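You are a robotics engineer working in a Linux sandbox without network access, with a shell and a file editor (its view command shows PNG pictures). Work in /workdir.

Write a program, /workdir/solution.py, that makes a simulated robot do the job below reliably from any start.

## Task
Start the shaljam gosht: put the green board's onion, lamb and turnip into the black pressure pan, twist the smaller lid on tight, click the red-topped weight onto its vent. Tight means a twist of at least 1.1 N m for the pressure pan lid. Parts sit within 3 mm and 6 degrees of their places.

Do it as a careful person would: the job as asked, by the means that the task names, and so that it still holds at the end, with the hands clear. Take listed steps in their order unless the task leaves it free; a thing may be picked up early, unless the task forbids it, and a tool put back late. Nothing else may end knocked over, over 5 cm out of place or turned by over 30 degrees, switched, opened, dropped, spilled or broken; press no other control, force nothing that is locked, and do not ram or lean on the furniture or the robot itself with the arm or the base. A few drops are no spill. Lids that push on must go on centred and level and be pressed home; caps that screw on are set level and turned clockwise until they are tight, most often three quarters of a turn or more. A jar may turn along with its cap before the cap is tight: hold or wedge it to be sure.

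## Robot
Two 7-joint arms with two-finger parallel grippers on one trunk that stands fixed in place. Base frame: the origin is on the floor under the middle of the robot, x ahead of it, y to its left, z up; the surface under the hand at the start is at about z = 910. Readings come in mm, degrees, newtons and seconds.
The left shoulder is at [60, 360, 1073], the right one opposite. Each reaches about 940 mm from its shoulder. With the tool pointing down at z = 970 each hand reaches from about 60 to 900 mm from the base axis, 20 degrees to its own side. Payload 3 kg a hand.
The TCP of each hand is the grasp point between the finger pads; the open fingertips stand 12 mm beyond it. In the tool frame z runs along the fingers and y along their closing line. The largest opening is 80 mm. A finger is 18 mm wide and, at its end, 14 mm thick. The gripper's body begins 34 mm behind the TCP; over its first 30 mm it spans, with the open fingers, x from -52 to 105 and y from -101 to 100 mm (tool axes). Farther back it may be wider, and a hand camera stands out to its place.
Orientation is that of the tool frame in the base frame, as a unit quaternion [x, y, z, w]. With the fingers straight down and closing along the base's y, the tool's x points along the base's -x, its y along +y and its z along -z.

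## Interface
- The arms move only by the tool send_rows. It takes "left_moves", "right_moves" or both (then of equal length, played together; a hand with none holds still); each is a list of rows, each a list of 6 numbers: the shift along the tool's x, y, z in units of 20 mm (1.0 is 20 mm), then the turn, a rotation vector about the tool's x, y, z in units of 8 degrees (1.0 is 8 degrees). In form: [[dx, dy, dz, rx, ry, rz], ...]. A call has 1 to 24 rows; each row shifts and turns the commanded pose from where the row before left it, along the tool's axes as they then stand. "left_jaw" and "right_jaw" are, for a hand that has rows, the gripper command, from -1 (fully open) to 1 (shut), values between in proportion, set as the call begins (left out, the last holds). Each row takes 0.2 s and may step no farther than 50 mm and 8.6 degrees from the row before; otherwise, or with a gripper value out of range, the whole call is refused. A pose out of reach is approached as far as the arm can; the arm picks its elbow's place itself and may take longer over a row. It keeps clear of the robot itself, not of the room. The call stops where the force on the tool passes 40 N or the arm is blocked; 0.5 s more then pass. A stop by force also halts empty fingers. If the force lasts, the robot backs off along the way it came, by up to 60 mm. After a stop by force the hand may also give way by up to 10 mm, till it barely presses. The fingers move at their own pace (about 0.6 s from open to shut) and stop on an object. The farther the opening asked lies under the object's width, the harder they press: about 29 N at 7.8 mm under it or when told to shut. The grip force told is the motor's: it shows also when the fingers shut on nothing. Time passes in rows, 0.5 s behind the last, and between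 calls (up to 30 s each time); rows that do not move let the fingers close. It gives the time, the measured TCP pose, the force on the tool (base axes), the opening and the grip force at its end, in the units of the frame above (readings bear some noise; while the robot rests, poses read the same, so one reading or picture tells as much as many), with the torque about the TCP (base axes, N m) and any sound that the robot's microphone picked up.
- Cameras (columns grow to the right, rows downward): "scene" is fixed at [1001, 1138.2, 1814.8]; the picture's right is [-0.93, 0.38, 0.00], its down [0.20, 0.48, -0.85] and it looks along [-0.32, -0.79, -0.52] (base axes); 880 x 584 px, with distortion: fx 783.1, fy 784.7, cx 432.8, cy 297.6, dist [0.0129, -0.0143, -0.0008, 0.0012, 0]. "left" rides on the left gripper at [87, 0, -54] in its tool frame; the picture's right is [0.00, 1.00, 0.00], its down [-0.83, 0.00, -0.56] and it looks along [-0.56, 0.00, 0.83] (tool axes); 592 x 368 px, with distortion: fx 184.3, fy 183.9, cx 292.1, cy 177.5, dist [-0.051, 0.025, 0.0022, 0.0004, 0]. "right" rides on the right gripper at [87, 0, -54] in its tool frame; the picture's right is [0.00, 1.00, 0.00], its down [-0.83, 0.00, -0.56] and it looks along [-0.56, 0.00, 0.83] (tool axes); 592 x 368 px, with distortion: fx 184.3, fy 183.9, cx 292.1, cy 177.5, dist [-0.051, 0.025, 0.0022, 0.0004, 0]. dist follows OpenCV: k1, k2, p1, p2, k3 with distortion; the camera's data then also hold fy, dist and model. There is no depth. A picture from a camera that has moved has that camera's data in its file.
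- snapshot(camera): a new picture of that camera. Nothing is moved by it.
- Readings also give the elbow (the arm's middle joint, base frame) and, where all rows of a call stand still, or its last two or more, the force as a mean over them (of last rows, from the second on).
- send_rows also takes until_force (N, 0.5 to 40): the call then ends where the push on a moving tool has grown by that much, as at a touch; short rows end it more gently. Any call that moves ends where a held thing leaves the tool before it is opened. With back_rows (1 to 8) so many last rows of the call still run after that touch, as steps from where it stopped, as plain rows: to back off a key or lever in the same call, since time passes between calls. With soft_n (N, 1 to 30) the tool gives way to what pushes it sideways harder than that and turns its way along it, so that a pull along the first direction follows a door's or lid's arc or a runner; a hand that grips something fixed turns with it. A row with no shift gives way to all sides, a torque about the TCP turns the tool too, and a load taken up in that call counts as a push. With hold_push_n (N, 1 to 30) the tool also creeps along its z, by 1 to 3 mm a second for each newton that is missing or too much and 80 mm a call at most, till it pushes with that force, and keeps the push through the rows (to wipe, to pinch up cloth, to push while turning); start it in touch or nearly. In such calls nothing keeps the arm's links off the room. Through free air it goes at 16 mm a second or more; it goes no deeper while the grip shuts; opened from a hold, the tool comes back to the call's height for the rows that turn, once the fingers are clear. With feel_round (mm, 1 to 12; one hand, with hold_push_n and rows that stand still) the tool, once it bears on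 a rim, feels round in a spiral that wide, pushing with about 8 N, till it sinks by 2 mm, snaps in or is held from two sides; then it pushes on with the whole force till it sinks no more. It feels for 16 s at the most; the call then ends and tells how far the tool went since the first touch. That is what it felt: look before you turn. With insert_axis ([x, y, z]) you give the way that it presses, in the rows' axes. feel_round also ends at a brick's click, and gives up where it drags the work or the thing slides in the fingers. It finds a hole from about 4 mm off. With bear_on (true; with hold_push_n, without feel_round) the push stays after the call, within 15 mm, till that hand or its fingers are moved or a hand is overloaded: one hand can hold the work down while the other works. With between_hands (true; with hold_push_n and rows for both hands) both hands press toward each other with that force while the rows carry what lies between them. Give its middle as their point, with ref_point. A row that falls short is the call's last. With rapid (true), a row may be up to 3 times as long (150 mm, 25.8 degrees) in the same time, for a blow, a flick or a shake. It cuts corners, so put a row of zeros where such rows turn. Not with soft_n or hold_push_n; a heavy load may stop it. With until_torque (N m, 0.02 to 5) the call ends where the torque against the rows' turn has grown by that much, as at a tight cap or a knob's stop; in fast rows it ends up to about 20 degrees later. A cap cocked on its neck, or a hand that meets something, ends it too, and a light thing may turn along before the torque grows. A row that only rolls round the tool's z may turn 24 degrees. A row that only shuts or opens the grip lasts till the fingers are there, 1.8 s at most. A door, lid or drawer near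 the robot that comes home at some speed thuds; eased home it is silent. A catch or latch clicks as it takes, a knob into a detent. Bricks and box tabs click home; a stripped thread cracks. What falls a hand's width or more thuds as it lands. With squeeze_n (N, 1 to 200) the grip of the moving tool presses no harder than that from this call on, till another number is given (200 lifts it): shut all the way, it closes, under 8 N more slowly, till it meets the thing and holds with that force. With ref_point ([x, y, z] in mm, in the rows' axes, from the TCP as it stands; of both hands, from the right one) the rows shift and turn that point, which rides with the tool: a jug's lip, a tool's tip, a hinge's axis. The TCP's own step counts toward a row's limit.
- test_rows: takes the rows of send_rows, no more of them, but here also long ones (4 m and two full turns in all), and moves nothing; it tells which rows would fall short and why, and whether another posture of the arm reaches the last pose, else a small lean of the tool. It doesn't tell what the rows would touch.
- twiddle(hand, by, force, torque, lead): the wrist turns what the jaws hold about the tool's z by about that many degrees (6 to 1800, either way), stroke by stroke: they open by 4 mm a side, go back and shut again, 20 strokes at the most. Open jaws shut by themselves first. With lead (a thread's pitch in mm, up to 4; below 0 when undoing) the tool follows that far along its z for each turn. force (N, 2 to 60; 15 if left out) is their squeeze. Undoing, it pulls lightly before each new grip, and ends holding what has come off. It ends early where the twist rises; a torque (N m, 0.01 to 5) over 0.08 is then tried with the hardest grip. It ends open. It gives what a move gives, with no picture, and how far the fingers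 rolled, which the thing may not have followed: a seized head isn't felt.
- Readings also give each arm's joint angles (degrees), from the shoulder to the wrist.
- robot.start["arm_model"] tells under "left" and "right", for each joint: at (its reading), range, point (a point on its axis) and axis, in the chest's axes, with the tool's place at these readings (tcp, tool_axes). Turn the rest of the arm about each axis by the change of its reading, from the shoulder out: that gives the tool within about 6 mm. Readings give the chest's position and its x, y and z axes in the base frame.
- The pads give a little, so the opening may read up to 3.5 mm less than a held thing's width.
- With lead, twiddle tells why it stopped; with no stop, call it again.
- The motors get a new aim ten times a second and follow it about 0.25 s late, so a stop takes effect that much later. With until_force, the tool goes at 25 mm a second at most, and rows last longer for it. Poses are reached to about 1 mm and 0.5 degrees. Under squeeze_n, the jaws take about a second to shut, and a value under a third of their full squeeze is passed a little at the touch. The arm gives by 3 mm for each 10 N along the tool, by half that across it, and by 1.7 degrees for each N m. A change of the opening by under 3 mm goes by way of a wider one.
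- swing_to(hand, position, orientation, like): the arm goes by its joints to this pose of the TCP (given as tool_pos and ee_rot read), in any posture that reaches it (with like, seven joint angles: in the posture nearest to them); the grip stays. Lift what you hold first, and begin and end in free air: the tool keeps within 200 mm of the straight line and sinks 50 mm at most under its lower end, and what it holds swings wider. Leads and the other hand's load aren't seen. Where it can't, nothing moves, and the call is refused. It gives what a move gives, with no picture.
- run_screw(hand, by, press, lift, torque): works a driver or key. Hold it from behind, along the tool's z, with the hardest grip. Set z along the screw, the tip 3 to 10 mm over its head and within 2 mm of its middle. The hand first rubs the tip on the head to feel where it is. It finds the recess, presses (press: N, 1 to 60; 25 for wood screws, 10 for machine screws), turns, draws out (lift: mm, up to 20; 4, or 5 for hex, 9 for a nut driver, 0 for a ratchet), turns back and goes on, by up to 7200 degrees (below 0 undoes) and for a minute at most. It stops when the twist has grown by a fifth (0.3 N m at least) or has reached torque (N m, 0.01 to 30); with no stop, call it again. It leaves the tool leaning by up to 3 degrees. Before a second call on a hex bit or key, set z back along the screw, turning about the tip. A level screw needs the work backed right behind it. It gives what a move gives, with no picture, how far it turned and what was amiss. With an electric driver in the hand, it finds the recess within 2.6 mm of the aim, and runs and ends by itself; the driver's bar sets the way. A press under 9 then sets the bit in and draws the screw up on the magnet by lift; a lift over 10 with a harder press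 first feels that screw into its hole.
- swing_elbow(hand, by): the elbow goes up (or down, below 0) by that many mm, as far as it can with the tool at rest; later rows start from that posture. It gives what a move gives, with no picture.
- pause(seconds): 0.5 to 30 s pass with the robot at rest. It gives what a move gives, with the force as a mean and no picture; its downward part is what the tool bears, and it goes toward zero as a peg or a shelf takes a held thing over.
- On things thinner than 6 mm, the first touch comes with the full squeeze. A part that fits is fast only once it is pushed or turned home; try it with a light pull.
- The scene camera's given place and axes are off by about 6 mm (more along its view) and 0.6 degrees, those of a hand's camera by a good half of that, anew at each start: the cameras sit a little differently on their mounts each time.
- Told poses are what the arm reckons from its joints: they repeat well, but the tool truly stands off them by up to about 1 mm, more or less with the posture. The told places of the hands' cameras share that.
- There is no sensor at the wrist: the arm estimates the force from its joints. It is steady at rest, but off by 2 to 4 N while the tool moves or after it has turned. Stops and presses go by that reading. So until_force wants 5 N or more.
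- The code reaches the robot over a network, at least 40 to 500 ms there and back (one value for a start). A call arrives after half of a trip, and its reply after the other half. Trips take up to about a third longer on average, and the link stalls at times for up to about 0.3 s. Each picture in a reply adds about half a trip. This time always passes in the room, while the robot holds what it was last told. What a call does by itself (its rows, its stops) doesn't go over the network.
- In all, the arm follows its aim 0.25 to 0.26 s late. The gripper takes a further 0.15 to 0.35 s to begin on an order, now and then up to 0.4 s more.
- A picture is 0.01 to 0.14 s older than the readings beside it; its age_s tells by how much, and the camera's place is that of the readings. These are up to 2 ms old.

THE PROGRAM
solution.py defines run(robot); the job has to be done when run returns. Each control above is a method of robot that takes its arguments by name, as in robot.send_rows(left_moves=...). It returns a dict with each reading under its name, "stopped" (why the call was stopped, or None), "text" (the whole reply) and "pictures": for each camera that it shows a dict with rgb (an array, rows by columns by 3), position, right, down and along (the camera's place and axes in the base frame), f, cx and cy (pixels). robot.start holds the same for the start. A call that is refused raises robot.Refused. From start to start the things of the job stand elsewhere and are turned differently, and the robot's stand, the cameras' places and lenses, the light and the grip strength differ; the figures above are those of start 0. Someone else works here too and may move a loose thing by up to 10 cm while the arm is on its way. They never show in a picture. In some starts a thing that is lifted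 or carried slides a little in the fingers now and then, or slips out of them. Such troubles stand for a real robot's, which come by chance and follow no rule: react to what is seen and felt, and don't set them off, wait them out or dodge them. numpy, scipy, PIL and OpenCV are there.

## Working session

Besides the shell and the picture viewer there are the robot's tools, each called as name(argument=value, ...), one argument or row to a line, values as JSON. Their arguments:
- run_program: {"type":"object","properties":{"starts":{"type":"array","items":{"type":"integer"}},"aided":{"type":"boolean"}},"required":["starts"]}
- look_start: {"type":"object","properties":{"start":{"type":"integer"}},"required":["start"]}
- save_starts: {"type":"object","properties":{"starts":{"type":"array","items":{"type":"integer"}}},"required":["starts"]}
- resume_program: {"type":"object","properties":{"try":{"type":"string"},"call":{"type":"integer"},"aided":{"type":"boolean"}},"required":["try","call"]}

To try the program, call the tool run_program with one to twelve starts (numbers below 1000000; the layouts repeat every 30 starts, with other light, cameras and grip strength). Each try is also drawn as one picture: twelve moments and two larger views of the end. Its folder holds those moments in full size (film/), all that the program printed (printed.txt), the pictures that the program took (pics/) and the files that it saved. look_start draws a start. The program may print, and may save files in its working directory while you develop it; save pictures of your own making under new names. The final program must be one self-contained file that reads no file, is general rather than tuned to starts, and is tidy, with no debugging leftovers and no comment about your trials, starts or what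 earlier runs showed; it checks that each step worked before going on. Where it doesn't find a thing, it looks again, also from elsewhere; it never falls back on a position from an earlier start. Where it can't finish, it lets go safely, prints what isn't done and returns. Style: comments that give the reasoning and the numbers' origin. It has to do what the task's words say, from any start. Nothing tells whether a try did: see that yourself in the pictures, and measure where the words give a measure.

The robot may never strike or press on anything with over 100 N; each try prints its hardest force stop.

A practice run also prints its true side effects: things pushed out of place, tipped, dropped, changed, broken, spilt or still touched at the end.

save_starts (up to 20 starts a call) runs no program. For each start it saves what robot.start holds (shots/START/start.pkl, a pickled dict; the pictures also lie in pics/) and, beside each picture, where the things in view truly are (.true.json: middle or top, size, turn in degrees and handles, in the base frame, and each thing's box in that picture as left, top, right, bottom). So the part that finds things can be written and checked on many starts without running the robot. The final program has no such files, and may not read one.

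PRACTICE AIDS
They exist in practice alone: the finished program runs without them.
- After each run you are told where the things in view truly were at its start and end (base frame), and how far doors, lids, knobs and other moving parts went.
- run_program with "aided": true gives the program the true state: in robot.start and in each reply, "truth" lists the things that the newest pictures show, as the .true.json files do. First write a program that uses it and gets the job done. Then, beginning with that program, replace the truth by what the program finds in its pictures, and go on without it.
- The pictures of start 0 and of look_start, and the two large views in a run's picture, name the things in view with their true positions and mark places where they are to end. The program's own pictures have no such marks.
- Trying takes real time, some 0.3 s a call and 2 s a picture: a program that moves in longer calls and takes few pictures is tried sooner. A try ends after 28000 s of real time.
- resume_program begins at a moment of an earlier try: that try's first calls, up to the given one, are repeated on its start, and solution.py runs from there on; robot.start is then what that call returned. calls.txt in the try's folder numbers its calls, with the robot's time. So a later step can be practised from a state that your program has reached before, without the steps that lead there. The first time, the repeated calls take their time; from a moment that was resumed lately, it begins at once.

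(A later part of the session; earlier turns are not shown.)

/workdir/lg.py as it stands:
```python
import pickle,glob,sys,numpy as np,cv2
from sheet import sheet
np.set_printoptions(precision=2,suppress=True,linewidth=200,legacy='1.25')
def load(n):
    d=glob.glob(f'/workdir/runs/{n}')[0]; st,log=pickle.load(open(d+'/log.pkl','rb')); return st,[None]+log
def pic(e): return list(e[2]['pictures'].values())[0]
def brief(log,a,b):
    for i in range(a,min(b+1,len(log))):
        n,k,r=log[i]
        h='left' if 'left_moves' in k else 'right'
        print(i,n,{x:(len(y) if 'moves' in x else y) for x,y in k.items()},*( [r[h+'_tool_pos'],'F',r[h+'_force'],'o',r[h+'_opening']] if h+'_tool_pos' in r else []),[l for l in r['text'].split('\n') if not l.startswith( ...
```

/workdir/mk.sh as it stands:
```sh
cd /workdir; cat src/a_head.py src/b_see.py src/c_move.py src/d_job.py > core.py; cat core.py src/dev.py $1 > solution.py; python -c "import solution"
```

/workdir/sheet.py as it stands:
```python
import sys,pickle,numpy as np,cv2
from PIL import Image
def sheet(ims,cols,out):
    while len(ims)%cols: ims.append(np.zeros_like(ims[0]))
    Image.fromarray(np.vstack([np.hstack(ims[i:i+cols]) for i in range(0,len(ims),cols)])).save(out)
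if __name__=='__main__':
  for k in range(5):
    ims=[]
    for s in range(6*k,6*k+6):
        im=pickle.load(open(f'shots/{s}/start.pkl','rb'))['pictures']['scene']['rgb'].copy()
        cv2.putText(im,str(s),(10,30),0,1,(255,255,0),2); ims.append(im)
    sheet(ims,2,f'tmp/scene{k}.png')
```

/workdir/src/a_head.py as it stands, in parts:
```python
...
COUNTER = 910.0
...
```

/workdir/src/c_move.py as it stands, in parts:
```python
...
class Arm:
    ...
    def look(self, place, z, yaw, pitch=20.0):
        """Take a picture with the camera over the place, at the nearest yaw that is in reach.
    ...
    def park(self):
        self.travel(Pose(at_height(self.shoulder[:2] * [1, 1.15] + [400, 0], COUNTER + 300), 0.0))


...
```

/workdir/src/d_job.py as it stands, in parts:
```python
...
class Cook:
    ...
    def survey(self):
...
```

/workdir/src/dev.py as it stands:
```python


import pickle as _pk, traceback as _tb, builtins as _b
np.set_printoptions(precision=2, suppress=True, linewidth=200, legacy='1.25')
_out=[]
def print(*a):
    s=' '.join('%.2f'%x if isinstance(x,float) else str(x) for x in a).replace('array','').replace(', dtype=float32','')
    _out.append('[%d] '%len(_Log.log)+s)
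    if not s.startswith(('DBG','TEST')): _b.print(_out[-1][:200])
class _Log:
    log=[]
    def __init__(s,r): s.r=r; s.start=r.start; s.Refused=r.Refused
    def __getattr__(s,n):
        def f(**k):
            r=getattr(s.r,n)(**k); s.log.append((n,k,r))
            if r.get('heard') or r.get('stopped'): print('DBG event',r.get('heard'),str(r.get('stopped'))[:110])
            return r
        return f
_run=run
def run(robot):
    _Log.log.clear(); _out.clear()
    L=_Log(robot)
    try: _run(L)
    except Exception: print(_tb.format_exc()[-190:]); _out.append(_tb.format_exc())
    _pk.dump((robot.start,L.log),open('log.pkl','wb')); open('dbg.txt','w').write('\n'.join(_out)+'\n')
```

```bash
cd /workdir && ls runs | tail -8; cat runs/012_start9/dbg.txt | cut -c1-260
```

```text
009_start23
009_start4
009_start9
010_start0
011_start4
012_start28
012_start6
012_start9
[4] DBG overview Block(centre=([450.23, 225.25]), top=919.0, radius=0.0, half=(100.8001937866211, 138.26437377929688), yaw=0.8951737284660339, wall=inf) [397.5 -80. ] 0.62 [ 440. -390.] 0.84
[14] DBG mount [ 2.49 -3.69 -3.62  0.14 -0.2   0.02]
[26] DBG mount [-0.63  1.9   1.27 -0.04 -0.1   0.09]
[26] DBG survey [395.47 -75.26] 0.69 89.50 [655.  302.5] 0.75
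[26] DBG lumps [(([ 269., -100.]), 596.0, ([0.86, 0.82, 0.75])), (([322., 273.]), 1224.0, ([1.37, 1.29, 0.98])), (([323., 164.]), 1064.0, ([1.5 , 1.48, 1.24])), (([330., 343.]), 1484.0, ([0.95, 0.92, 0.72])), (([326., 222.]), 960.0, ([0.72, 0.37, 0.35])), (([3
[33] DBG piece [322.58 272.17] 846.08 1224.00 Pose(position=([322.58, 272.17, 936.62]), yaw=-96.54596657534927, pitch=24) 30.81 25.80
[36] DBG rim [ 0.54 -2.09] 88.93 0.41
[47] DBG piece [333.05 341.79] 1007.36 1484.00 Pose(position=([333.05, 341.79, 927.61]), yaw=-13.876680666229618, pitch=12) 32.41 28.50
[50] DBG rim [ 0.7  -2.37] 88.89 0.47
[61] DBG piece [398.13 340.94] 935.04 880.00 Pose(position=([398.13, 340.94, 934.  ]), yaw=-17.275869288486206, pitch=0) 30.22 25.50
[64] DBG rim [ 1.54 -2.35] 89.17 0.30
[75] DBG piece [512.11 263.65] 870.40 1168.00 Pose(position=([512.11, 263.65, 934.  ]), yaw=-2.0643345123072834, pitch=0) 30.70 27.00
[78] DBG rim [ 2.78 -3.81] 90.00 0.38
[89] DBG piece [566.09 188.15] 839.68 996.00 Pose(position=([566.09, 188.15, 934.  ]), yaw=43.21718748978782, pitch=0) 34.93 26.60
[92] DBG rim [ 2.19 -1.9 ] 89.03 0.34
[103] DBG piece [326.26 222.06] 758.40 960.00 Pose(position=([326.26, 222.06, 935.61]), yaw=-85.4289791267783, pitch=12) 28.33 19.80
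[106] DBG rim [ 1.79 -2.4 ] 88.65 0.48
[117] DBG piece [394.63 188.27] 644.48 1044.00 Pose(position=([394.63, 188.27, 934.  ]), yaw=54.799625396673974, pitch=0) 26.87 22.00
[121] DBG rim [ 1.42 -2.02] 88.78 0.47
[132] DBG piece [509.72 141.79] 663.68 992.00 Pose(position=([509.72, 141.79, 934.  ]), yaw=-83.90948914297249, pitch=0) 25.63 22.40
[135] DBG rim [ 1.36 -1.84] 88.76 0.46
[146] DBG piece [556.28  26.6 ] 826.24 944.00 Pose(position=([556.28,  26.6 , 926.  ]), yaw=-135.91162763499796, pitch=0) 31.73 27.40
[149] DBG rim [ 0.45 -2.05] 88.66 0.37
[160] DBG piece [321.72 163.59] 808.96 1064.00 Pose(position=([321.72, 163.59, 926.  ]), yaw=17.08217200256763, pitch=0) 29.58 26.60
[163] DBG rim [ 0.5  -2.11] 88.31 0.56
[174] DBG piece [512.83 197.18] 813.44 992.00 Pose(position=([512.83, 197.18, 934.  ]), yaw=10.194367214291418, pitch=0) 29.84 25.80
[177] DBG rim [-0.1  -1.62] 87.70 0.51
[185] DBG overview Block(centre=([449.16, 228.79]), top=919.0, radius=0.0, half=(99.16452026367188, 140.3365936279297), yaw=0.9240452647209167, wall=inf) [395. -75.] 0.65 [ 437.5 -387.5] 0.88
[207] DBG survey [395.43 -75.11] 0.67 89.50 [652.5 305. ] 0.81
[207] DBG lumps [(([272., -91.]), 356.0, ([0.86, 0.82, 0.74])), (([ 457., -233.]), 456.0, ([0.89, 0.29, 0.26])), (([654.,  -1.]), 288.0, ([0.71, 0.66, 0.62])), (([679.,  16.]), 192.0, ([0.61, 0.57, 0.51]))]
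[210] DBG pan [395.74 -75.81] 0.77 88.42 0.92
[214] DBG pan [395.05 -75.67] 0.75 88.33 0.86
[216] DBG lid [ 436.78 -386.57] 0.90 98.02 1.00
[216] DBG vent 173.53
[221] DBG hover (([ 436.35, -387.35]), 96.52237410351314, 0.7)
[224] DBG held (([-1.09,  1.91]), 95.81110885714982, 0.4777777777777778)
[229] DBG held (([0.1 , 0.51]), 95.7885227651874, 0.46111111111111114)
[230] DBG event None stopped in row 12 (right hand): the force on the tool changed by as much as was asked; the commanded pose now 
[230] DBG seat [ 0.85 -0.03  1.4 ]
[232] DBG twist 60 0.22 22.00 [-2.3 -1.2  0. ]
[233] DBG twist 64 0.41 22.00 [-0.7 -0.8  3.4]
[234] DBG twist 67 0.56 22.00 [-1.4 -0.6  1.9]
[235] DBG twist 71 0.81 22.00 [-1.3 -0.3  3.3]
[236] DBG twist 75 0.78 22.00 [-2.2 -1.2  1.9]
[237] DBG twist 78 0.96 22.00 [-0.3 -0.7  3. ]
[238] DBG twist 82 1.39 22.00 [-1.8 -1.3  1.3]
[239] DBG twist 86 1.35 22.40 [-2.9 -0.7  1. ]
[240] DBG twist 90 1.29 23.20 [-3.8 -1.2  1.6]
[241] DBG twist 94 1.30 23.20 [-2.5  0.2  0.5]
[242] DBG twist 98 1.65 23.90 [-5.5 -0.9  1.1]
[243] DBG twist 102 1.48 25.50 [-4.3  1.8 -0.2]
[244] DBG twist 105 1.49 27.00 [-4.3 -0.9  1.5]
[245] DBG twist 109 1.89 28.10 [-6.8 -1.3  3.5]
[246] DBG twist 113 1.81 30.00 [-3.2 -1.4  2.2]
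[247] DBG twist 116 2.38 31.50 [-6.9 -0.8  2.8]
[255] DBG lid [392.24 -75.34] 0.79 97.95 0.90
[255] DBG vent 179.31
[263] DBG weight [ 455.51 -233.76] 451.84 Pose(position=([ 455.51, -233.76,  933.  ]), yaw=89.65898781983056, pitch=0) 23.90 [337.25 -74.68]
[270] DBG event snap stopped in row 14 (right hand): the force on the tool changed by as much as was asked; the commanded pose now 
[270] DBG vent [ 1.45 -0.42 -0.2 ] ['snap'] [ 2.2 -1.1 -0.3]
[271] DBG pressed [ 1.35 -0.42 -0.2 ] ['snap'] [ 2.4 -3.8  9.4]
[275] DBG end ['snap']
```

```bash
cd /workdir && ls runs/012_start9 runs/012_start9/film; cat runs/012_start9/*.txt | grep -i -n "broken" | head; python - <<'E'
from lg import *
st,log=load('012_start9')
print(st['truth'] if 'truth' in st else None)
E
```

```text
runs/012_start9:
calls.txt
dbg.txt
film
film.png
log.pkl
pics
printed.txt
solution.py

runs/012_start9/film:
00_0s.png
01_30s.png
02_51s.png
03_78s.png
04_103s.png
05_128s.png
06_153s.png
07_194s.png
08_243s.png
09_304s.png
10_361s.png
11_438s.png
[{'name': 'black pressure pan', 'centre': [397.0, -76.0, 958.0], 'size': [244.0, 186.0, 95.0], 'yaw': 90.0, 'tilt': 0, 'foot_top_z': [910.0, 1005.0], 'handles': [[396.0, -184.0, 975.0], [398.0, 32.0, 975.0]]}, {'name': 'onion wedge', 'centre': [333.0, 342.0, 928.0], 'size': [29.0, 28.0, 27.0], 'yaw': -106.0, 'tilt': 29, 'foot_top_z': [909.0, 946.0]}, {'name': 'onion wedge', 'centre': [323.0, 273.0, 923.0], 'size': [29.0, 26.0, 27.0], 'yaw': -99.0, 'tilt': 0, 'foot_top_z': [910.0, 937.0]}, {'name': 'onion wedge', 'centre': [398.0, 342.0, 932.0], 'size': [29.0, 26.0, 27.0], 'yaw': -18.0, 'tilt': 0, 'foot_top_z': [919.0, 946.0]}, {'name': 'lamb morsel', 'centre': [395.0, 188.0, 932.0], 'size': [34.0, 29.0, 27.0], 'yaw': 67.0, 'tilt': 0, 'foot_top_z': [919.0, 946.0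]}, {'name': 'lamb morsel', 'centre': [510.0, 143.0, 932.0], 'size': [33.0, 27.0, 27.0], 'yaw': 95.0, 'tilt': 0, 'foot_top_z': [919.0, 946.0]}, {'name': 'lamb morsel', 'centre': [327.0, 222.0, 924.0], 'size': [32.0, 29.0, 28.0], 'yaw': 97.0, 'tilt': 0, 'foot_top_z': [910.0, 938.0]}, {'name': 'lamb morsel', 'centre': [557.0, 27.0, 923.0], 'size': [34.0, 30.0, 26.0], 'yaw': 135.0, 'tilt': 0, 'foot_top_z': [910.0, 936.0]}, {'name': 'turnip cube', 'centre': [568.0, 190.0, 927.0], 'size': [27.0, 29.0, 25.0], 'yaw': -112.0, 'tilt': 25, 'foot_top_z': [910.0, 945.0]}, {'name': 'turnip cube', 'centre': [512.0, 264.0, 931.0], 'size': [28.0, 28.0, 24.0], 'yaw': -96.0, 'tilt': 0, 'foot_top_z': [919.0, 943.0]}, {'name': 'turnip cube', 'centre': [513.0, 199.0, 930.0], 'size': [27.0, 28.0, 23.0], 'yaw': -81.0, 'tilt': 0, 'foot_top_z': [919.0, 942.0]}, {'name': 'turnip cube', 'centre': [323.0, 165.0, 922.0], 'size': [27.0, 28.0, 23.0], 'yaw': -160.0, 'tilt': 0, 'foot_top_z': [910.0, 933.0]}, {'name': 'pressure pan lid', 'centre': [438.0, -387.0, 937.0], 'size': [198.0, 198.0, 54.0], 'yaw': 83.0, 'tilt': 0, 'foot_top_z': [910.0, 964.0], 'handles': [[438.0, -387.0, 952.0]]}, {'name': 'vent weight', 'centre': [456.0, -235.0, 926.0], 'size': [25.0, 25.0, 33.0], 'yaw': 8.0, 'tilt': 0, 'foot_top_z': [910.0, 943.0]}, {'name': 'scrap bowl', 'centre': [655.0, 305.0, 944.0], 'size': [150.0, 148.0, 68.0], 'yaw': -90.0, 'tilt': 0, 'foot_top_z': [910.0, 978.0]}, {'name': 'onion end', 'centre': [634.0, 305.0, 929.0], 'size': [38.0, 36.0, 13.0], 'yaw': 29.0, 'tilt': 13, 'foot_top_z': [917.0, 940.0]}]
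```

```bash
cd /workdir && python - <<'E'
from lg import *
for n in ['011_start4','012_start6','012_start9','012_start28']:
    st,log=load(n)
    print(n)
    for i in range(1,len(log)):
        c,k,r=log[i]
        if c=='send_rows' and k.get('left_jaw')==1:
            nxt=log[i+1][2]
            print('  ',i,r['left_tool_pos'],r['left_opening'],r['left_gripper_force'],r['left_force'],'->',nxt.get('left_opening'),nxt.get('left_gripper_force'))
E
grep -n "lumps" runs/012_start9/dbg.txt | head -1
```

```text
011_start4
   34 [378.4, 11.2, 935.7] 25.9 29.6 [-0.7, -2.3, 2.4] -> 25.9 30.5
   48 [398.7, 189.3, 934.6] 27.0 30.1 [0.1, 2.3, -0.4] -> 27.0 30.1
   62 [453.6, 170.3, 934.1] 25.5 30.0 [0.3, 0.3, -1.3] -> 25.5 30.2
   76 [381.1, 87.6, 926.0] 29.2 30.3 [-2.0, 2.6, -2.5] -> 29.2 30.3
   90 [444.6, 109.2, 934.5] 23.7 29.6 [-0.3, 0.9, 1.9] -> 23.7 30.1
   104 [495.1, 20.8, 934.3] 24.8 29.7 [0.4, 1.3, 2.9] -> 24.8 29.9
   118 [474.0, 230.4, 934.3] 26.6 30.2 [-0.2, -0.7, 2.6] -> 26.6 30.6
   169 [556.4, 253.5, 933.9] 25.9 30.4 [2.1, 0.0, 1.9] -> 25.9 30.0
   183 [557.6, 86.9, 933.7] 26.3 29.6 [1.5, -0.1, 0.8] -> 26.3 30.0
   197 [557.1, 152.3, 934.1] 27.0 29.6 [0.2, 1.5, 3.0] -> 27.0 29.8
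012_start6
   33 [469.3, 59.3, 934.6] 25.9 24.2 [-0.8, -0.4, 1.8] -> 25.9 23.5
   47 [509.9, 166.6, 934.2] 26.9 24.0 [0.6, -0.2, 0.7] -> 26.9 24.3
   61 [657.6, 86.7, 934.1] 26.2 24.3 [0.4, 0.0, 0.7] -> 26.2 24.2
   75 [658.0, 152.2, 934.4] 27.0 23.9 [-0.3, 0.3, 1.1] -> 27.0 24.2
   90 [713.7, 86.6, 933.6] 25.8 23.9 [1.3, -0.2, 1.6] -> 25.8 24.1
   104 [586.8, 246.9, 934.1] 25.3 23.6 [-0.3, 0.6, -1.1] -> 25.3 24.3
   118 [595.9, 21.8, 934.2] 25.3 24.3 [-1.1, -0.3, 0.4] -> 25.3 23.8
   132 [610.3, 84.8, 933.7] 25.3 23.9 [0.1, -1.1, -0.6] -> 25.3 24.2
   146 [651.3, 232.4, 933.7] 29.8 24.0 [1.1, -0.4, 0.6] -> 29.8 24.3
   192 [470.2, 111.2, 925.4] 26.2 23.9 [0.4, -1.0, 1.1] -> 26.2 24.4
   206 [678.7, 25.6, 932.8] 26.2 23.7 [0.7, -1.8, 0.7] -> 26.2 24.1
   244 [622.4, -99.0, 977.5] 52.2 24.2 [1.1, 0.8, 0.3] -> 52.2 24.2
012_start9
   33 [322.5, 272.0, 936.9] 25.8 37.6 [0.0, 1.4, 1.7] -> 25.8 37.6
   47 [333.4, 341.8, 926.6] 28.5 37.8 [0.8, -0.3, 0.9] -> 28.5 37.8
   61 [398.6, 340.9, 934.2] 25.5 38.2 [0.5, 0.7, -1.3] -> 25.5 38.0
   75 [512.3, 263.1, 934.0] 27.0 37.6 [2.6, 0.6, -1.6] -> 27.0 38.1
   89 [566.2, 188.4, 933.3] 26.6 36.7 [-0.2, -1.4, 2.3] -> 26.6 37.0
   103 [326.0, 221.6, 935.1] 19.8 37.7 [-0.3, -0.4, 1.2] -> 19.8 37.8
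   117 [394.9, 187.6, 934.4] 22.0 37.4 [-0.5, 0.4, -0.5] -> 22.0 38.0
   132 [510.0, 141.4, 934.2] 22.4 37.8 [0.3, 1.2, -1.2] -> 22.0 37.9
   146 [556.8, 26.6, 925.9] 27.4 37.8 [1.5, -0.1, 2.4] -> 27.4 38.3
   160 [322.3, 164.2, 925.6] 26.6 38.1 [-0.2, 1.6, -0.3] -> 26.6 37.6
   174 [513.3, 197.5, 933.7] 25.8 38.2 [-1.2, 1.0, 0.2] -> 25.8 37.9
   212 [396.7, 36.4, 977.5] 52.1 38.2 [-0.5, 0.7, -0.7] -> 52.1 37.4
012_start28
   33 [373.8, 194.1, 934.0] 25.6 41.5 [1.1, -0.7, 0.4] -> 25.6 42.0
   47 [461.1, 328.6, 934.0] 25.6 42.3 [-0.2, -0.8, 0.7] -> 25.6 42.1
   61 [555.0, 351.5, 933.2] 26.9 41.3 [1.7, 0.8, 0.5] -> 26.9 41.8
   75 [366.5, 297.4, 925.1] 22.4 41.8 [-0.1, 0.8, -0.6] -> 22.4 42.4
   89 [440.4, 380.1, 934.2] 20.8 42.2 [-0.4, -0.2, 0.5] -> 20.8 42.3
   103 [494.6, 220.9, 934.2] 23.4 42.2 [0.5, -0.6, -0.1] -> 23.4 41.8
   117 [499.4, 440.0, 934.0] 22.4 42.2 [-0.6, 0.1, 0.5] -> 22.4 41.8
   132 [392.4, 62.8, 927.9] 26.6 41.7 [-0.7, -0.3, 0.4] -> 26.6 42.1
   146 [555.8, 286.1, 934.6] 25.9 42.0 [0.2, 0.4, -0.5] -> 25.9 42.2
   160 [563.6, 435.9, 934.1] 25.9 41.6 [-0.7, -0.7, 1.0] -> 25.9 42.2
5:[26] DBG lumps [(([ 269., -100.]), 596.0, ([0.86, 0.82, 0.75])), (([322., 273.]), 1224.0, ([1.37, 1.29, 0.98])), (([323., 164.]), 1064.0, ([1.5 , 1.48, 1.24])), (([330., 343.]), 1484.0, ([0.95, 0.92, 0.72])), (([326., 222.]), 960.0, ([0.72, 0.37, 0.35])), (([392., 189.]), 1044.0, ([0.78, 0.45, 0.41])), (([395., 342.]), 880.0, ([1.38, 1.3 , 0.98])), (([ 456., -234.]), 464.0, ([0.9 , 0.28, 0.25])), (([508., 142.]), 992.0, ([0.7 , 0.36, 0.33])), (([512., 264.]), 1168.0, ([1.42, 1.38, 1.08])), (([513., 198.]), 992.0, ([1.45, 1.41, 1.15])), (([554.,  29.]), 944.0, ([0.68, 0.31, 0.29])), (([565., 189.]), 996.0, ([1.27, 1.2 , 0.95]))]
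```

```bash
cd /workdir && cat runs/012_start28/dbg.txt | cut -c1-200 | grep -v "DBG rim\|overview\|survey" | head -60
```

```text
[14] DBG mount [ 1.51 -1.05 -4.86  0.26 -0.11  0.15]
[26] DBG mount [-4.4   2.1   6.5   0.1   0.04  0.05]
[26] DBG lumps [(([332., 416.]), 236.0, ([1.07, 1.01, 0.92])), (([367., 300.]), 972.0, ([0.87, 0.43, 0.42])), (([373., 195.]), 1160.0, ([1.35, 1.29, 1.01])), (([391.,  63.]), 952.0, ([1.3 , 1.29, 1.06
[33] DBG piece [373.62 194.08] 881.28 1160.00 Pose(position=([373.62, 194.08, 934.  ]), yaw=46.13971405822193, pitch=0) 28.82 25.60
[47] DBG piece [460.82 328.84] 936.32 1036.00 Pose(position=([460.82, 328.84, 934.  ]), yaw=-62.417480863061684, pitch=0) 29.63 25.60
[61] DBG piece [556.14 351.93] 870.40 1192.00 Pose(position=([556.14, 351.93, 934.  ]), yaw=-2.9085400648554867, pitch=0) 30.69 26.90
[75] DBG piece [366.56 297.98] 755.20 972.00 Pose(position=([366.56, 297.98, 926.  ]), yaw=10.595816952079588, pitch=0) 29.29 22.40
[89] DBG piece [440.7  380.44] 663.68 1204.00 Pose(position=([440.7 , 380.44, 934.  ]), yaw=-42.89614612826841, pitch=0) 25.54 20.80
[103] DBG piece [494.27 221.03] 639.36 996.00 Pose(position=([494.27, 221.03, 934.  ]), yaw=-87.72480757667208, pitch=0) 25.19 23.40
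[117] DBG piece [498.74 439.21] 669.44 1140.00 Pose(position=([498.74, 439.21, 934.  ]), yaw=24.261941334641335, pitch=0) 27.28 22.40
[132] DBG piece [392.35  63.19] 737.92 952.00 Pose(position=([392.35,  63.19, 928.62]), yaw=-175.7567764389097, pitch=24) 28.25 26.60
[146] DBG piece [556.21 285.8 ] 816.64 1008.00 Pose(position=([556.21, 285.8 , 934.  ]), yaw=-82.4832264278009, pitch=0) 29.35 25.90
[160] DBG piece [562.61 435.99] 806.40 1044.00 Pose(position=([562.61, 435.99, 934.  ]), yaw=-49.37891749388035, pitch=0) 28.81 25.90
[172] Looking again: the thing was moved while the hand came
[202] DBG lumps [(([ 507., -132.]), 416.0, ([0.87, 0.29, 0.27])), (([752., 106.]), 1732.0, ([0.66, 0.59, 0.53]))]
[208] DBG event None stopped in row 7 (left hand): the force on the tool changed by as much as was asked; the commanded pose now li
[208] Looking again: a finger met something on the way down
[238] DBG lumps [(([331., 413.]), 132.0, ([1.06, 1.  , 0.92])), (([ 508., -133.]), 412.0, ([0.85, 0.27, 0.24])), (([762., 103.]), 792.0, ([0.56, 0.5 , 0.44]))]
[243] Looking again: the thing was moved while the hand came
[273] DBG lumps [(([ 508., -132.]), 416.0, ([0.87, 0.28, 0.25])), (([735., 110.]), 200.0, ([0.68, 0.61, 0.56])), (([760., 100.]), 756.0, ([0.57, 0.51, 0.46]))]
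[280] DBG event None stopped in row 6 (left hand): the force on the tool changed by as much as was asked; the commanded pose now li
[280] Looking again: a finger met something on the way down
[310] DBG lumps [(([ 508., -132.]), 380.0, ([0.83, 0.28, 0.25])), (([758., 103.]), 1072.0, ([0.63, 0.57, 0.51]))]
[317] DBG event None stopped in row 5 (left hand): the force on the tool changed by as much as was asked; the commanded pose now li
[317] Looking again: a finger met something on the way down
[347] DBG lumps [(([ 508., -132.]), 420.0, ([0.86, 0.27, 0.25])), (([703.,  92.]), 148.0, ([0.79, 0.74, 0.68])), (([731., 111.]), 204.0, ([0.75, 0.68, 0.62])), (([760., 104.]), 1100.0, ([0.59, 0.53, 0
[352] Looking again: the thing was moved while the hand came
[382] DBG lumps [(([ 508., -132.]), 420.0, ([0.94, 0.31, 0.28])), (([747., 103.]), 1736.0, ([0.67, 0.6 , 0.54]))]
[387] Looking again: the thing was moved while the hand came
[417] DBG lumps [(([ 508., -133.]), 396.0, ([0.9 , 0.29, 0.26])), (([712.,  98.]), 144.0, ([0.74, 0.69, 0.64])), (([760., 100.]), 1264.0, ([0.61, 0.55, 0.49]))]
[422] Looking again: the thing was moved while the hand came
[426] Not done: too many attempts went wrong
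```

```bash
cd /workdir && cat sheet.py; python - <<'E'
from lg import *
st,log=load('012_start28')
for t in st['truth']: print(t['name'],t['centre'],t['size'],t['tilt'])
ims=[pic(log[i])['rgb'] for i in range(1,27) if log[i][0]=='snapshot']
print(len(ims))
sheet(ims,3,'/workdir/tmp.png')
E
```

```text
import sys,pickle,numpy as np,cv2
from PIL import Image
def sheet(ims,cols,out):
    while len(ims)%cols: ims.append(np.zeros_like(ims[0]))
    Image.fromarray(np.vstack([np.hstack(ims[i:i+cols]) for i in range(0,len(ims),cols)])).save(out)
if __name__=='__main__':
  for k in range(5):
    ims=[]
    for s in range(6*k,6*k+6):
        im=pickle.load(open(f'shots/{s}/start.pkl','rb'))['pictures']['scene']['rgb'].copy()
        cv2.putText(im,str(s),(10,30),0,1,(255,255,0),2); ims.append(im)
    sheet(ims,2,f'tmp/scene{k}.png')
black pressure pan [519.0, 34.0, 958.0] [244.0, 186.0, 95.0] 0
onion wedge [379.0, 423.0, 928.0] [29.0, 28.0, 27.0] 29
onion wedge [375.0, 195.0, 923.0] [29.0, 26.0, 27.0] 0
onion wedge [461.0, 329.0, 932.0] [29.0, 26.0, 27.0] 0
lamb morsel [499.0, 440.0, 932.0] [34.0, 29.0, 27.0] 0
lamb morsel [442.0, 381.0, 932.0] [33.0, 27.0, 27.0] 0
lamb morsel [368.0, 299.0, 924.0] [32.0, 29.0, 28.0] 0
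lamb morsel [495.0, 221.0, 932.0] [34.0, 30.0, 26.0] 0
turnip cube [563.0, 436.0, 931.0] [27.0, 29.0, 25.0] 0
turnip cube [557.0, 353.0, 931.0] [28.0, 28.0, 24.0] 0
turnip cube [557.0, 287.0, 930.0] [27.0, 28.0, 23.0] 0
turnip cube [392.0, 63.0, 922.0] [27.0, 28.0, 23.0] 0
pressure pan lid [495.0, -298.0, 937.0] [198.0, 198.0, 54.0] 0
vent weight [508.0, -133.0, 926.0] [25.0, 25.0, 33.0] 0
green prep board [495.0, 320.0, 914.0] [280.0, 200.0, 9.0] 0
scrap bowl [705.0, 405.0, 944.0] [150.0, 148.0, 68.0] 0
12
```

View /workdir/tmp.png

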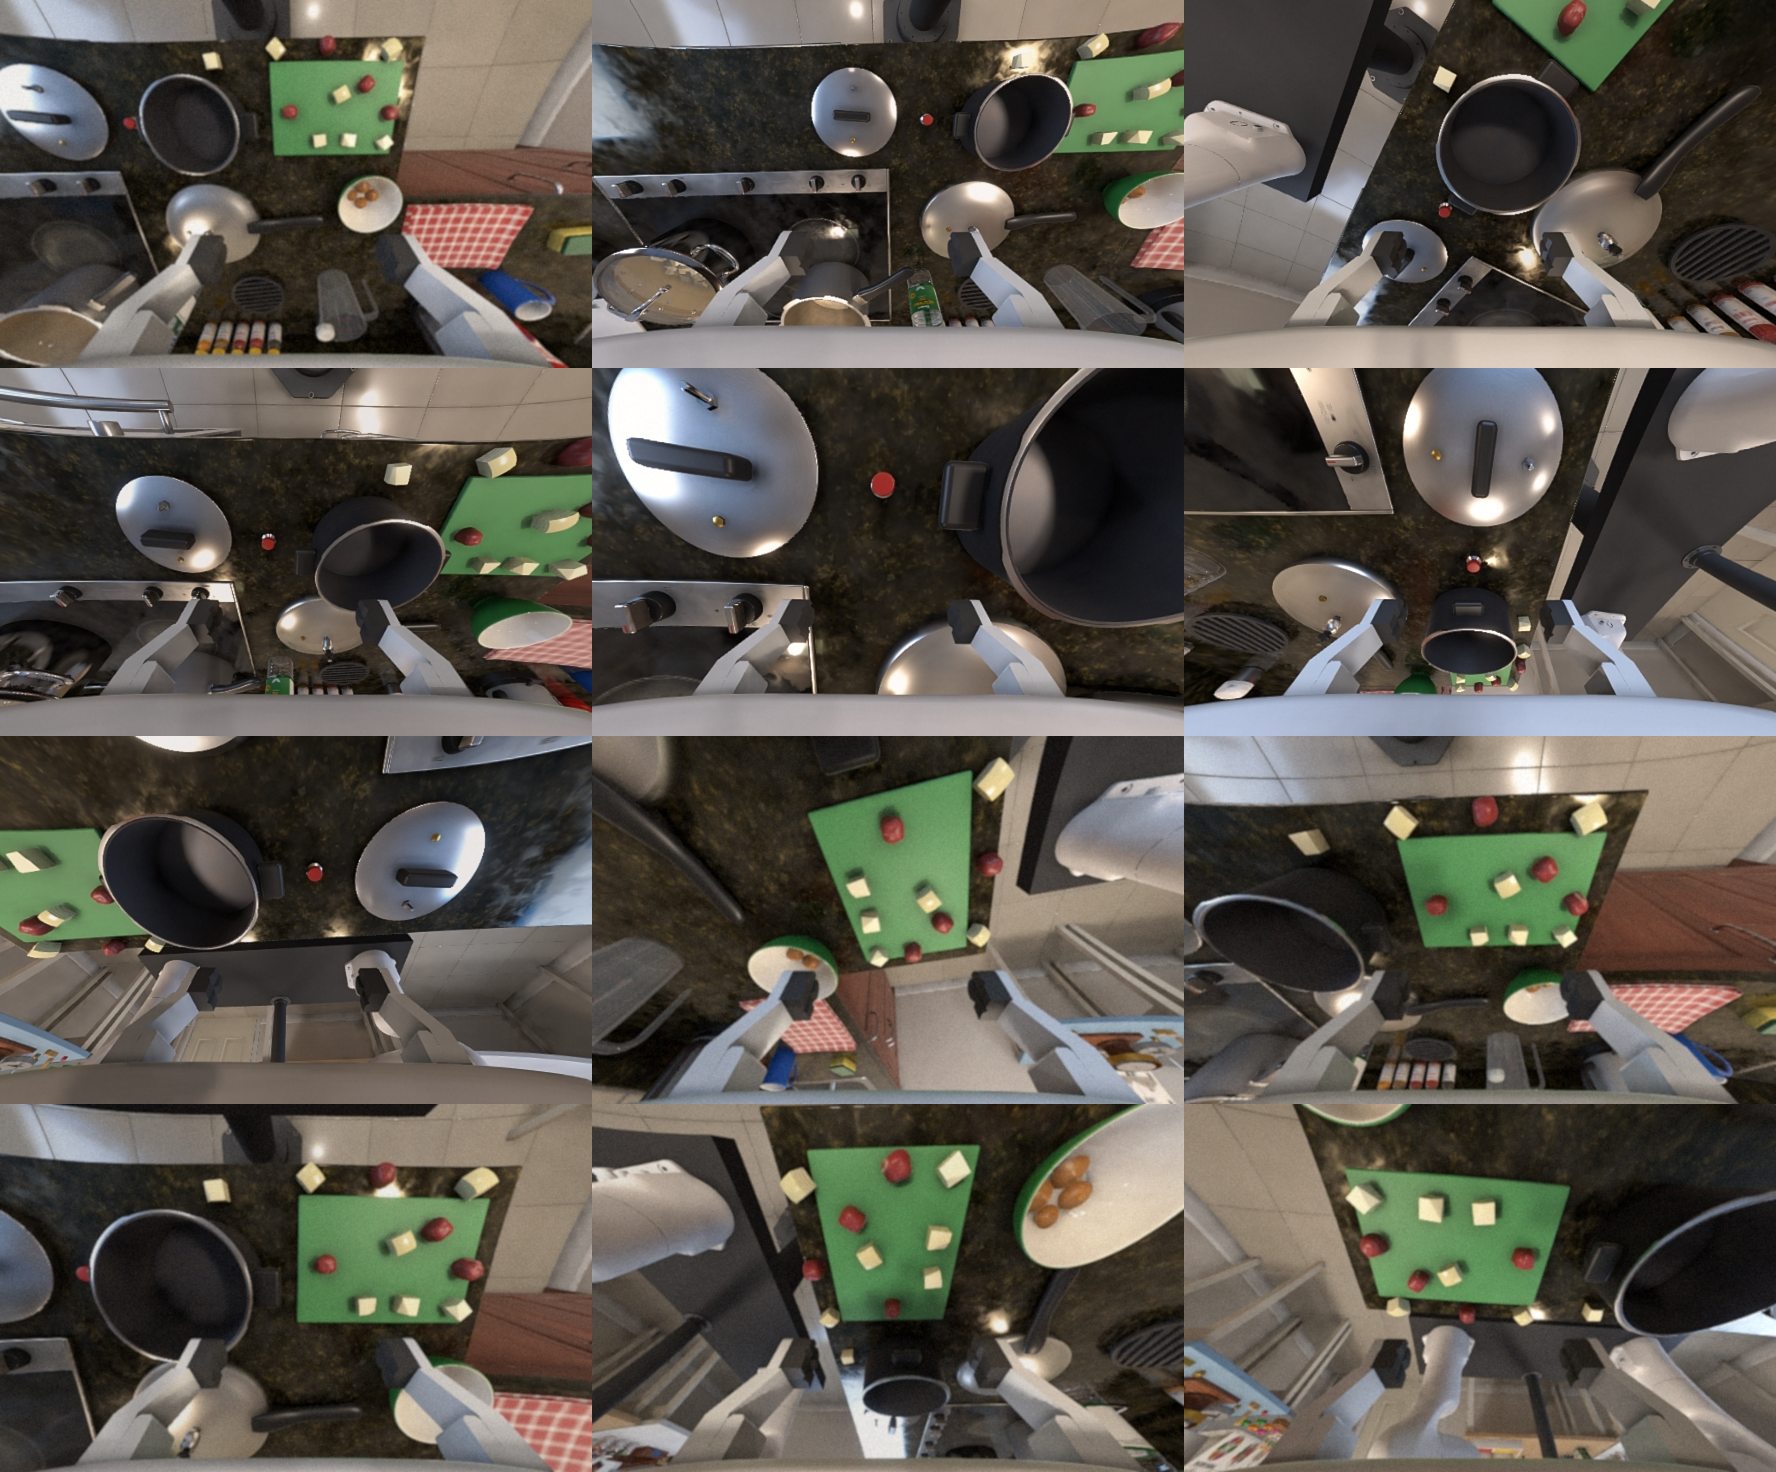

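```bash
cd /workdir && ls -l --time-style=full-iso runs/012_start*/{solution.py,log.pkl} runs/011*/log.pkl; python - <<'E'
import pickle,json,numpy as np,glob
np.set_printoptions(precision=0,suppress=True,linewidth=200)
for s in range(30):
    T={}
    for f in glob.glob(f'shots/{s}/pics/*.true.json'):
        d=json.load(open(f)); d=d if isinstance(d,list) else d.get('things',d)
        for t in d: T[(t['name'],tuple(t['centre']))]=t
    T=list(T.values())
    g=lambda n:[np.array(t['centre'][:2]) for t in T if n in t['name']]
    b=g('board'); b=b[0] if b else g('bowl')[0]-[210,85]
    P=g('wedge')+g('lamb')+g('turnip')
    off=[tuple(int(v) for v in p-b) for p in P if abs(p-b)[0]>100 or abs(p-b)[1]>140]
    print(s,b,'pan',g('black pressure pan')[0]-b,len(P),off, set(t['name'] for t in T)-{'onion wedge','lamb morsel','turnip cube','black pressure pan','pressure pan lid','vent weight','green prep board','scrap bowl','onion end'})
E
```

```text
-rw-r--r-- 1 agent agent 48338552 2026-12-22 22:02:10.561477364 +0000 runs/011_start4/log.pkl
-rw-r--r-- 1 agent agent 97441018 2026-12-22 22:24:14.421533202 +0000 runs/012_start28/log.pkl
-rw-r--r-- 1 agent agent    47338 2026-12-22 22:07:29.704611560 +0000 runs/012_start28/solution.py
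-rw-r--r-- 1 agent agent 57744739 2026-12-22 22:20:40.797524192 +0000 runs/012_start6/log.pkl
-rw-r--r-- 1 agent agent    47338 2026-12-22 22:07:29.860694692 +0000 runs/012_start6/solution.py
-rw-r--r-- 1 agent agent 49121916 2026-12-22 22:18:41.009519140 +0000 runs/012_start9/log.pkl
-rw-r--r-- 1 agent agent    47338 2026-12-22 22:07:29.697459615 +0000 runs/012_start9/solution.py
0 [495. 220.] pan [  22. -319.] 11 [(115, -79), (-87, -158), (-120, 32), (-125, 131), (-113, -244)] {'front left knob'}
1 [547. 214.] pan [  12. -310.] 11 [(105, -167), (116, -28)] set()
2 [557. 220.] pan [  -7. -295.] 11 [(-128, 112), (-139, 46), (-136, -88)] set()
3 [545. 220.] pan [   5. -295.] 11 [(-129, 100), (114, -40), (-115, -15), (-125, -176), (-62, -166)] set()
4 [495. 120.] pan [  10. -284.] 11 [(-115, -110), (-128, 135), (-116, -34)] set()Traceback (most recent call last):
  File "<stdin>", line 10, in <module>
IndexError: list index out of range
```

```bash
cd /workdir && df -h . | tail -1; python - <<'E'
import pickle,json,numpy as np,glob
np.set_printoptions(precision=0,suppress=True,linewidth=200)
for s in range(5,30):
    T={}
    for f in glob.glob(f'shots/{s}/pics/*.true.json'):
        d=json.load(open(f)); d=d if isinstance(d,list) else d.get('things',d)
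        for t in d: T[(t['name'],tuple(t['centre']))]=t
    T=list(T.values())
    g=lambda n:[np.array(t['centre'][:2]) for t in T if n in t['name']]
    b=g('board')
    if not b and not g('bowl'): print(s,'no board'); continue
    b=b[0] if b else g('bowl')[0]-[210,85]
    P=g('wedge')+g('lamb')+g('turnip')
    off=[tuple(int(v) for v in p-b) for p in P if abs(p-b)[0]>100 or abs(p-b)[1]>140]
    print(s,b,'pan',g('black pressure pan')[0]-b,len(P),off)
E
```

```text
/dev/vda        252G  2.1G   80G   3% /
5 no board
6 [595. 120.] pan [  28. -330.] 11 [(118, -32), (-127, -61), (-127, -10)]
7 [445. 270.] pan [   8. -284.] 11 [(-116, -59), (114, -65), (110, -122), (111, 120)]
8 [595. 320.] pan [   5. -295.] 11 [(-120, -143), (-130, -85), (117, -133)]
9 [445. 220.] pan [ -48. -296.] 11 [(-112, 122), (-122, 53), (-118, 2), (112, -193), (123, -30), (-122, -55)]
10 [501. 271.] pan [  24. -326.] 11 [(-119, 50), (-114, -123), (-128, -239), (-116, 103)]
11 [595. 220.] pan [  38. -295.] 11 [(123, 115), (-123, -191), (114, -91)]
12 [445. 220.] pan [  23. -286.] 11 [(-123, -2), (109, 106)]
13 [498. 337.] pan [   2. -312.] 11 [(-124, 66), (-127, -171)]
14 [549. 237.] pan [  25. -346.] 11 [(-128, -98), (-122, 113), (121, -94)]
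15 [595. 220.] pan [   5. -295.] 11 [(111, -84), (114, -27), (-114, -24), (-128, -175)]
16 [445. 320.] pan [  35. -282.] 11 [(117, -54), (130, 119), (-114, -101)]
17 [495. 270.] pan [  31. -296.] 11 [(-120, 127), (114, -128), (-127, -38), (-120, -327)]
18 [601. 179.] pan [  13. -316.] 11 [(-131, -23), (110, -122)]
19 [595. 270.] pan [   5. -295.] 11 [(-112, 29), (-67, -166), (-120, -48), (-116, 87)]
20 [509. 273.] pan [  -4. -319.] 11 [(-101, -109), (-134, -226), (-117, -37), (109, -145)]
21 [595. 170.] pan [  10. -289.] 11 [(-117, 101), (120, -45)]
22 [501. 135.] pan [  23. -309.] 11 [(-111, 83), (-125, 19)]
23 [645. 170.] pan [  13. -292.] 11 [(-126, -131), (-125, 95), (116, -29), (-125, -230)]
24 [586. 218.] pan [  37. -291.] 11 [(103, -109), (-112, -232), (-113, -314)]
25 [545. 270.] pan [   5. -295.] 11 [(-130, -204), (-118, -53), (-127, -127), (110, -144)]
26 [508. 158.] pan [  -8. -283.] 11 [(-118, 82), (126, -33), (-138, -69), (-139, -206)]
27 [445. 220.] pan [  18. -283.] 11 [(-119, -184), (118, -45)]
28 [495. 320.] pan [  24. -286.] 11 [(-116, 103), (-120, -125), (-127, -21), (-103, -257)]
29 [545. 220.] pan [  11. -287.] 11 [(117, -95), (-123, 60), (-121, -180), (-126, -38)]
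```

```bash
cd /workdir && cat > x_survey.py <<'E'

def _run(robot):
    c=Cook(robot); c.survey()
    T={}
    for n,k,r in robot.log:
        for t in r.get('truth',[]): T[(t['name'],tuple(t['centre']))]=t
    P=[t for t in T.values() if t['name'] in('onion wedge','lamb morsel','turnip cube')]
    P.sort(key=lambda t:t['centre'][0])
    for t in P[:3]+P[-2:]:
        c.left.look(np.array(t['centre'][:2])+[1.5,-1], COUNTER + 210, 0, 15)
    c.left.park()
    for t in T.values():
        if t['name']=='vent weight': c.right.look(np.array(t['centre'][:2])+[1.5,-1], COUNTER + 250, 0, 15)
E
sh mk.sh x_survey.py
```

```text
(no output)
```

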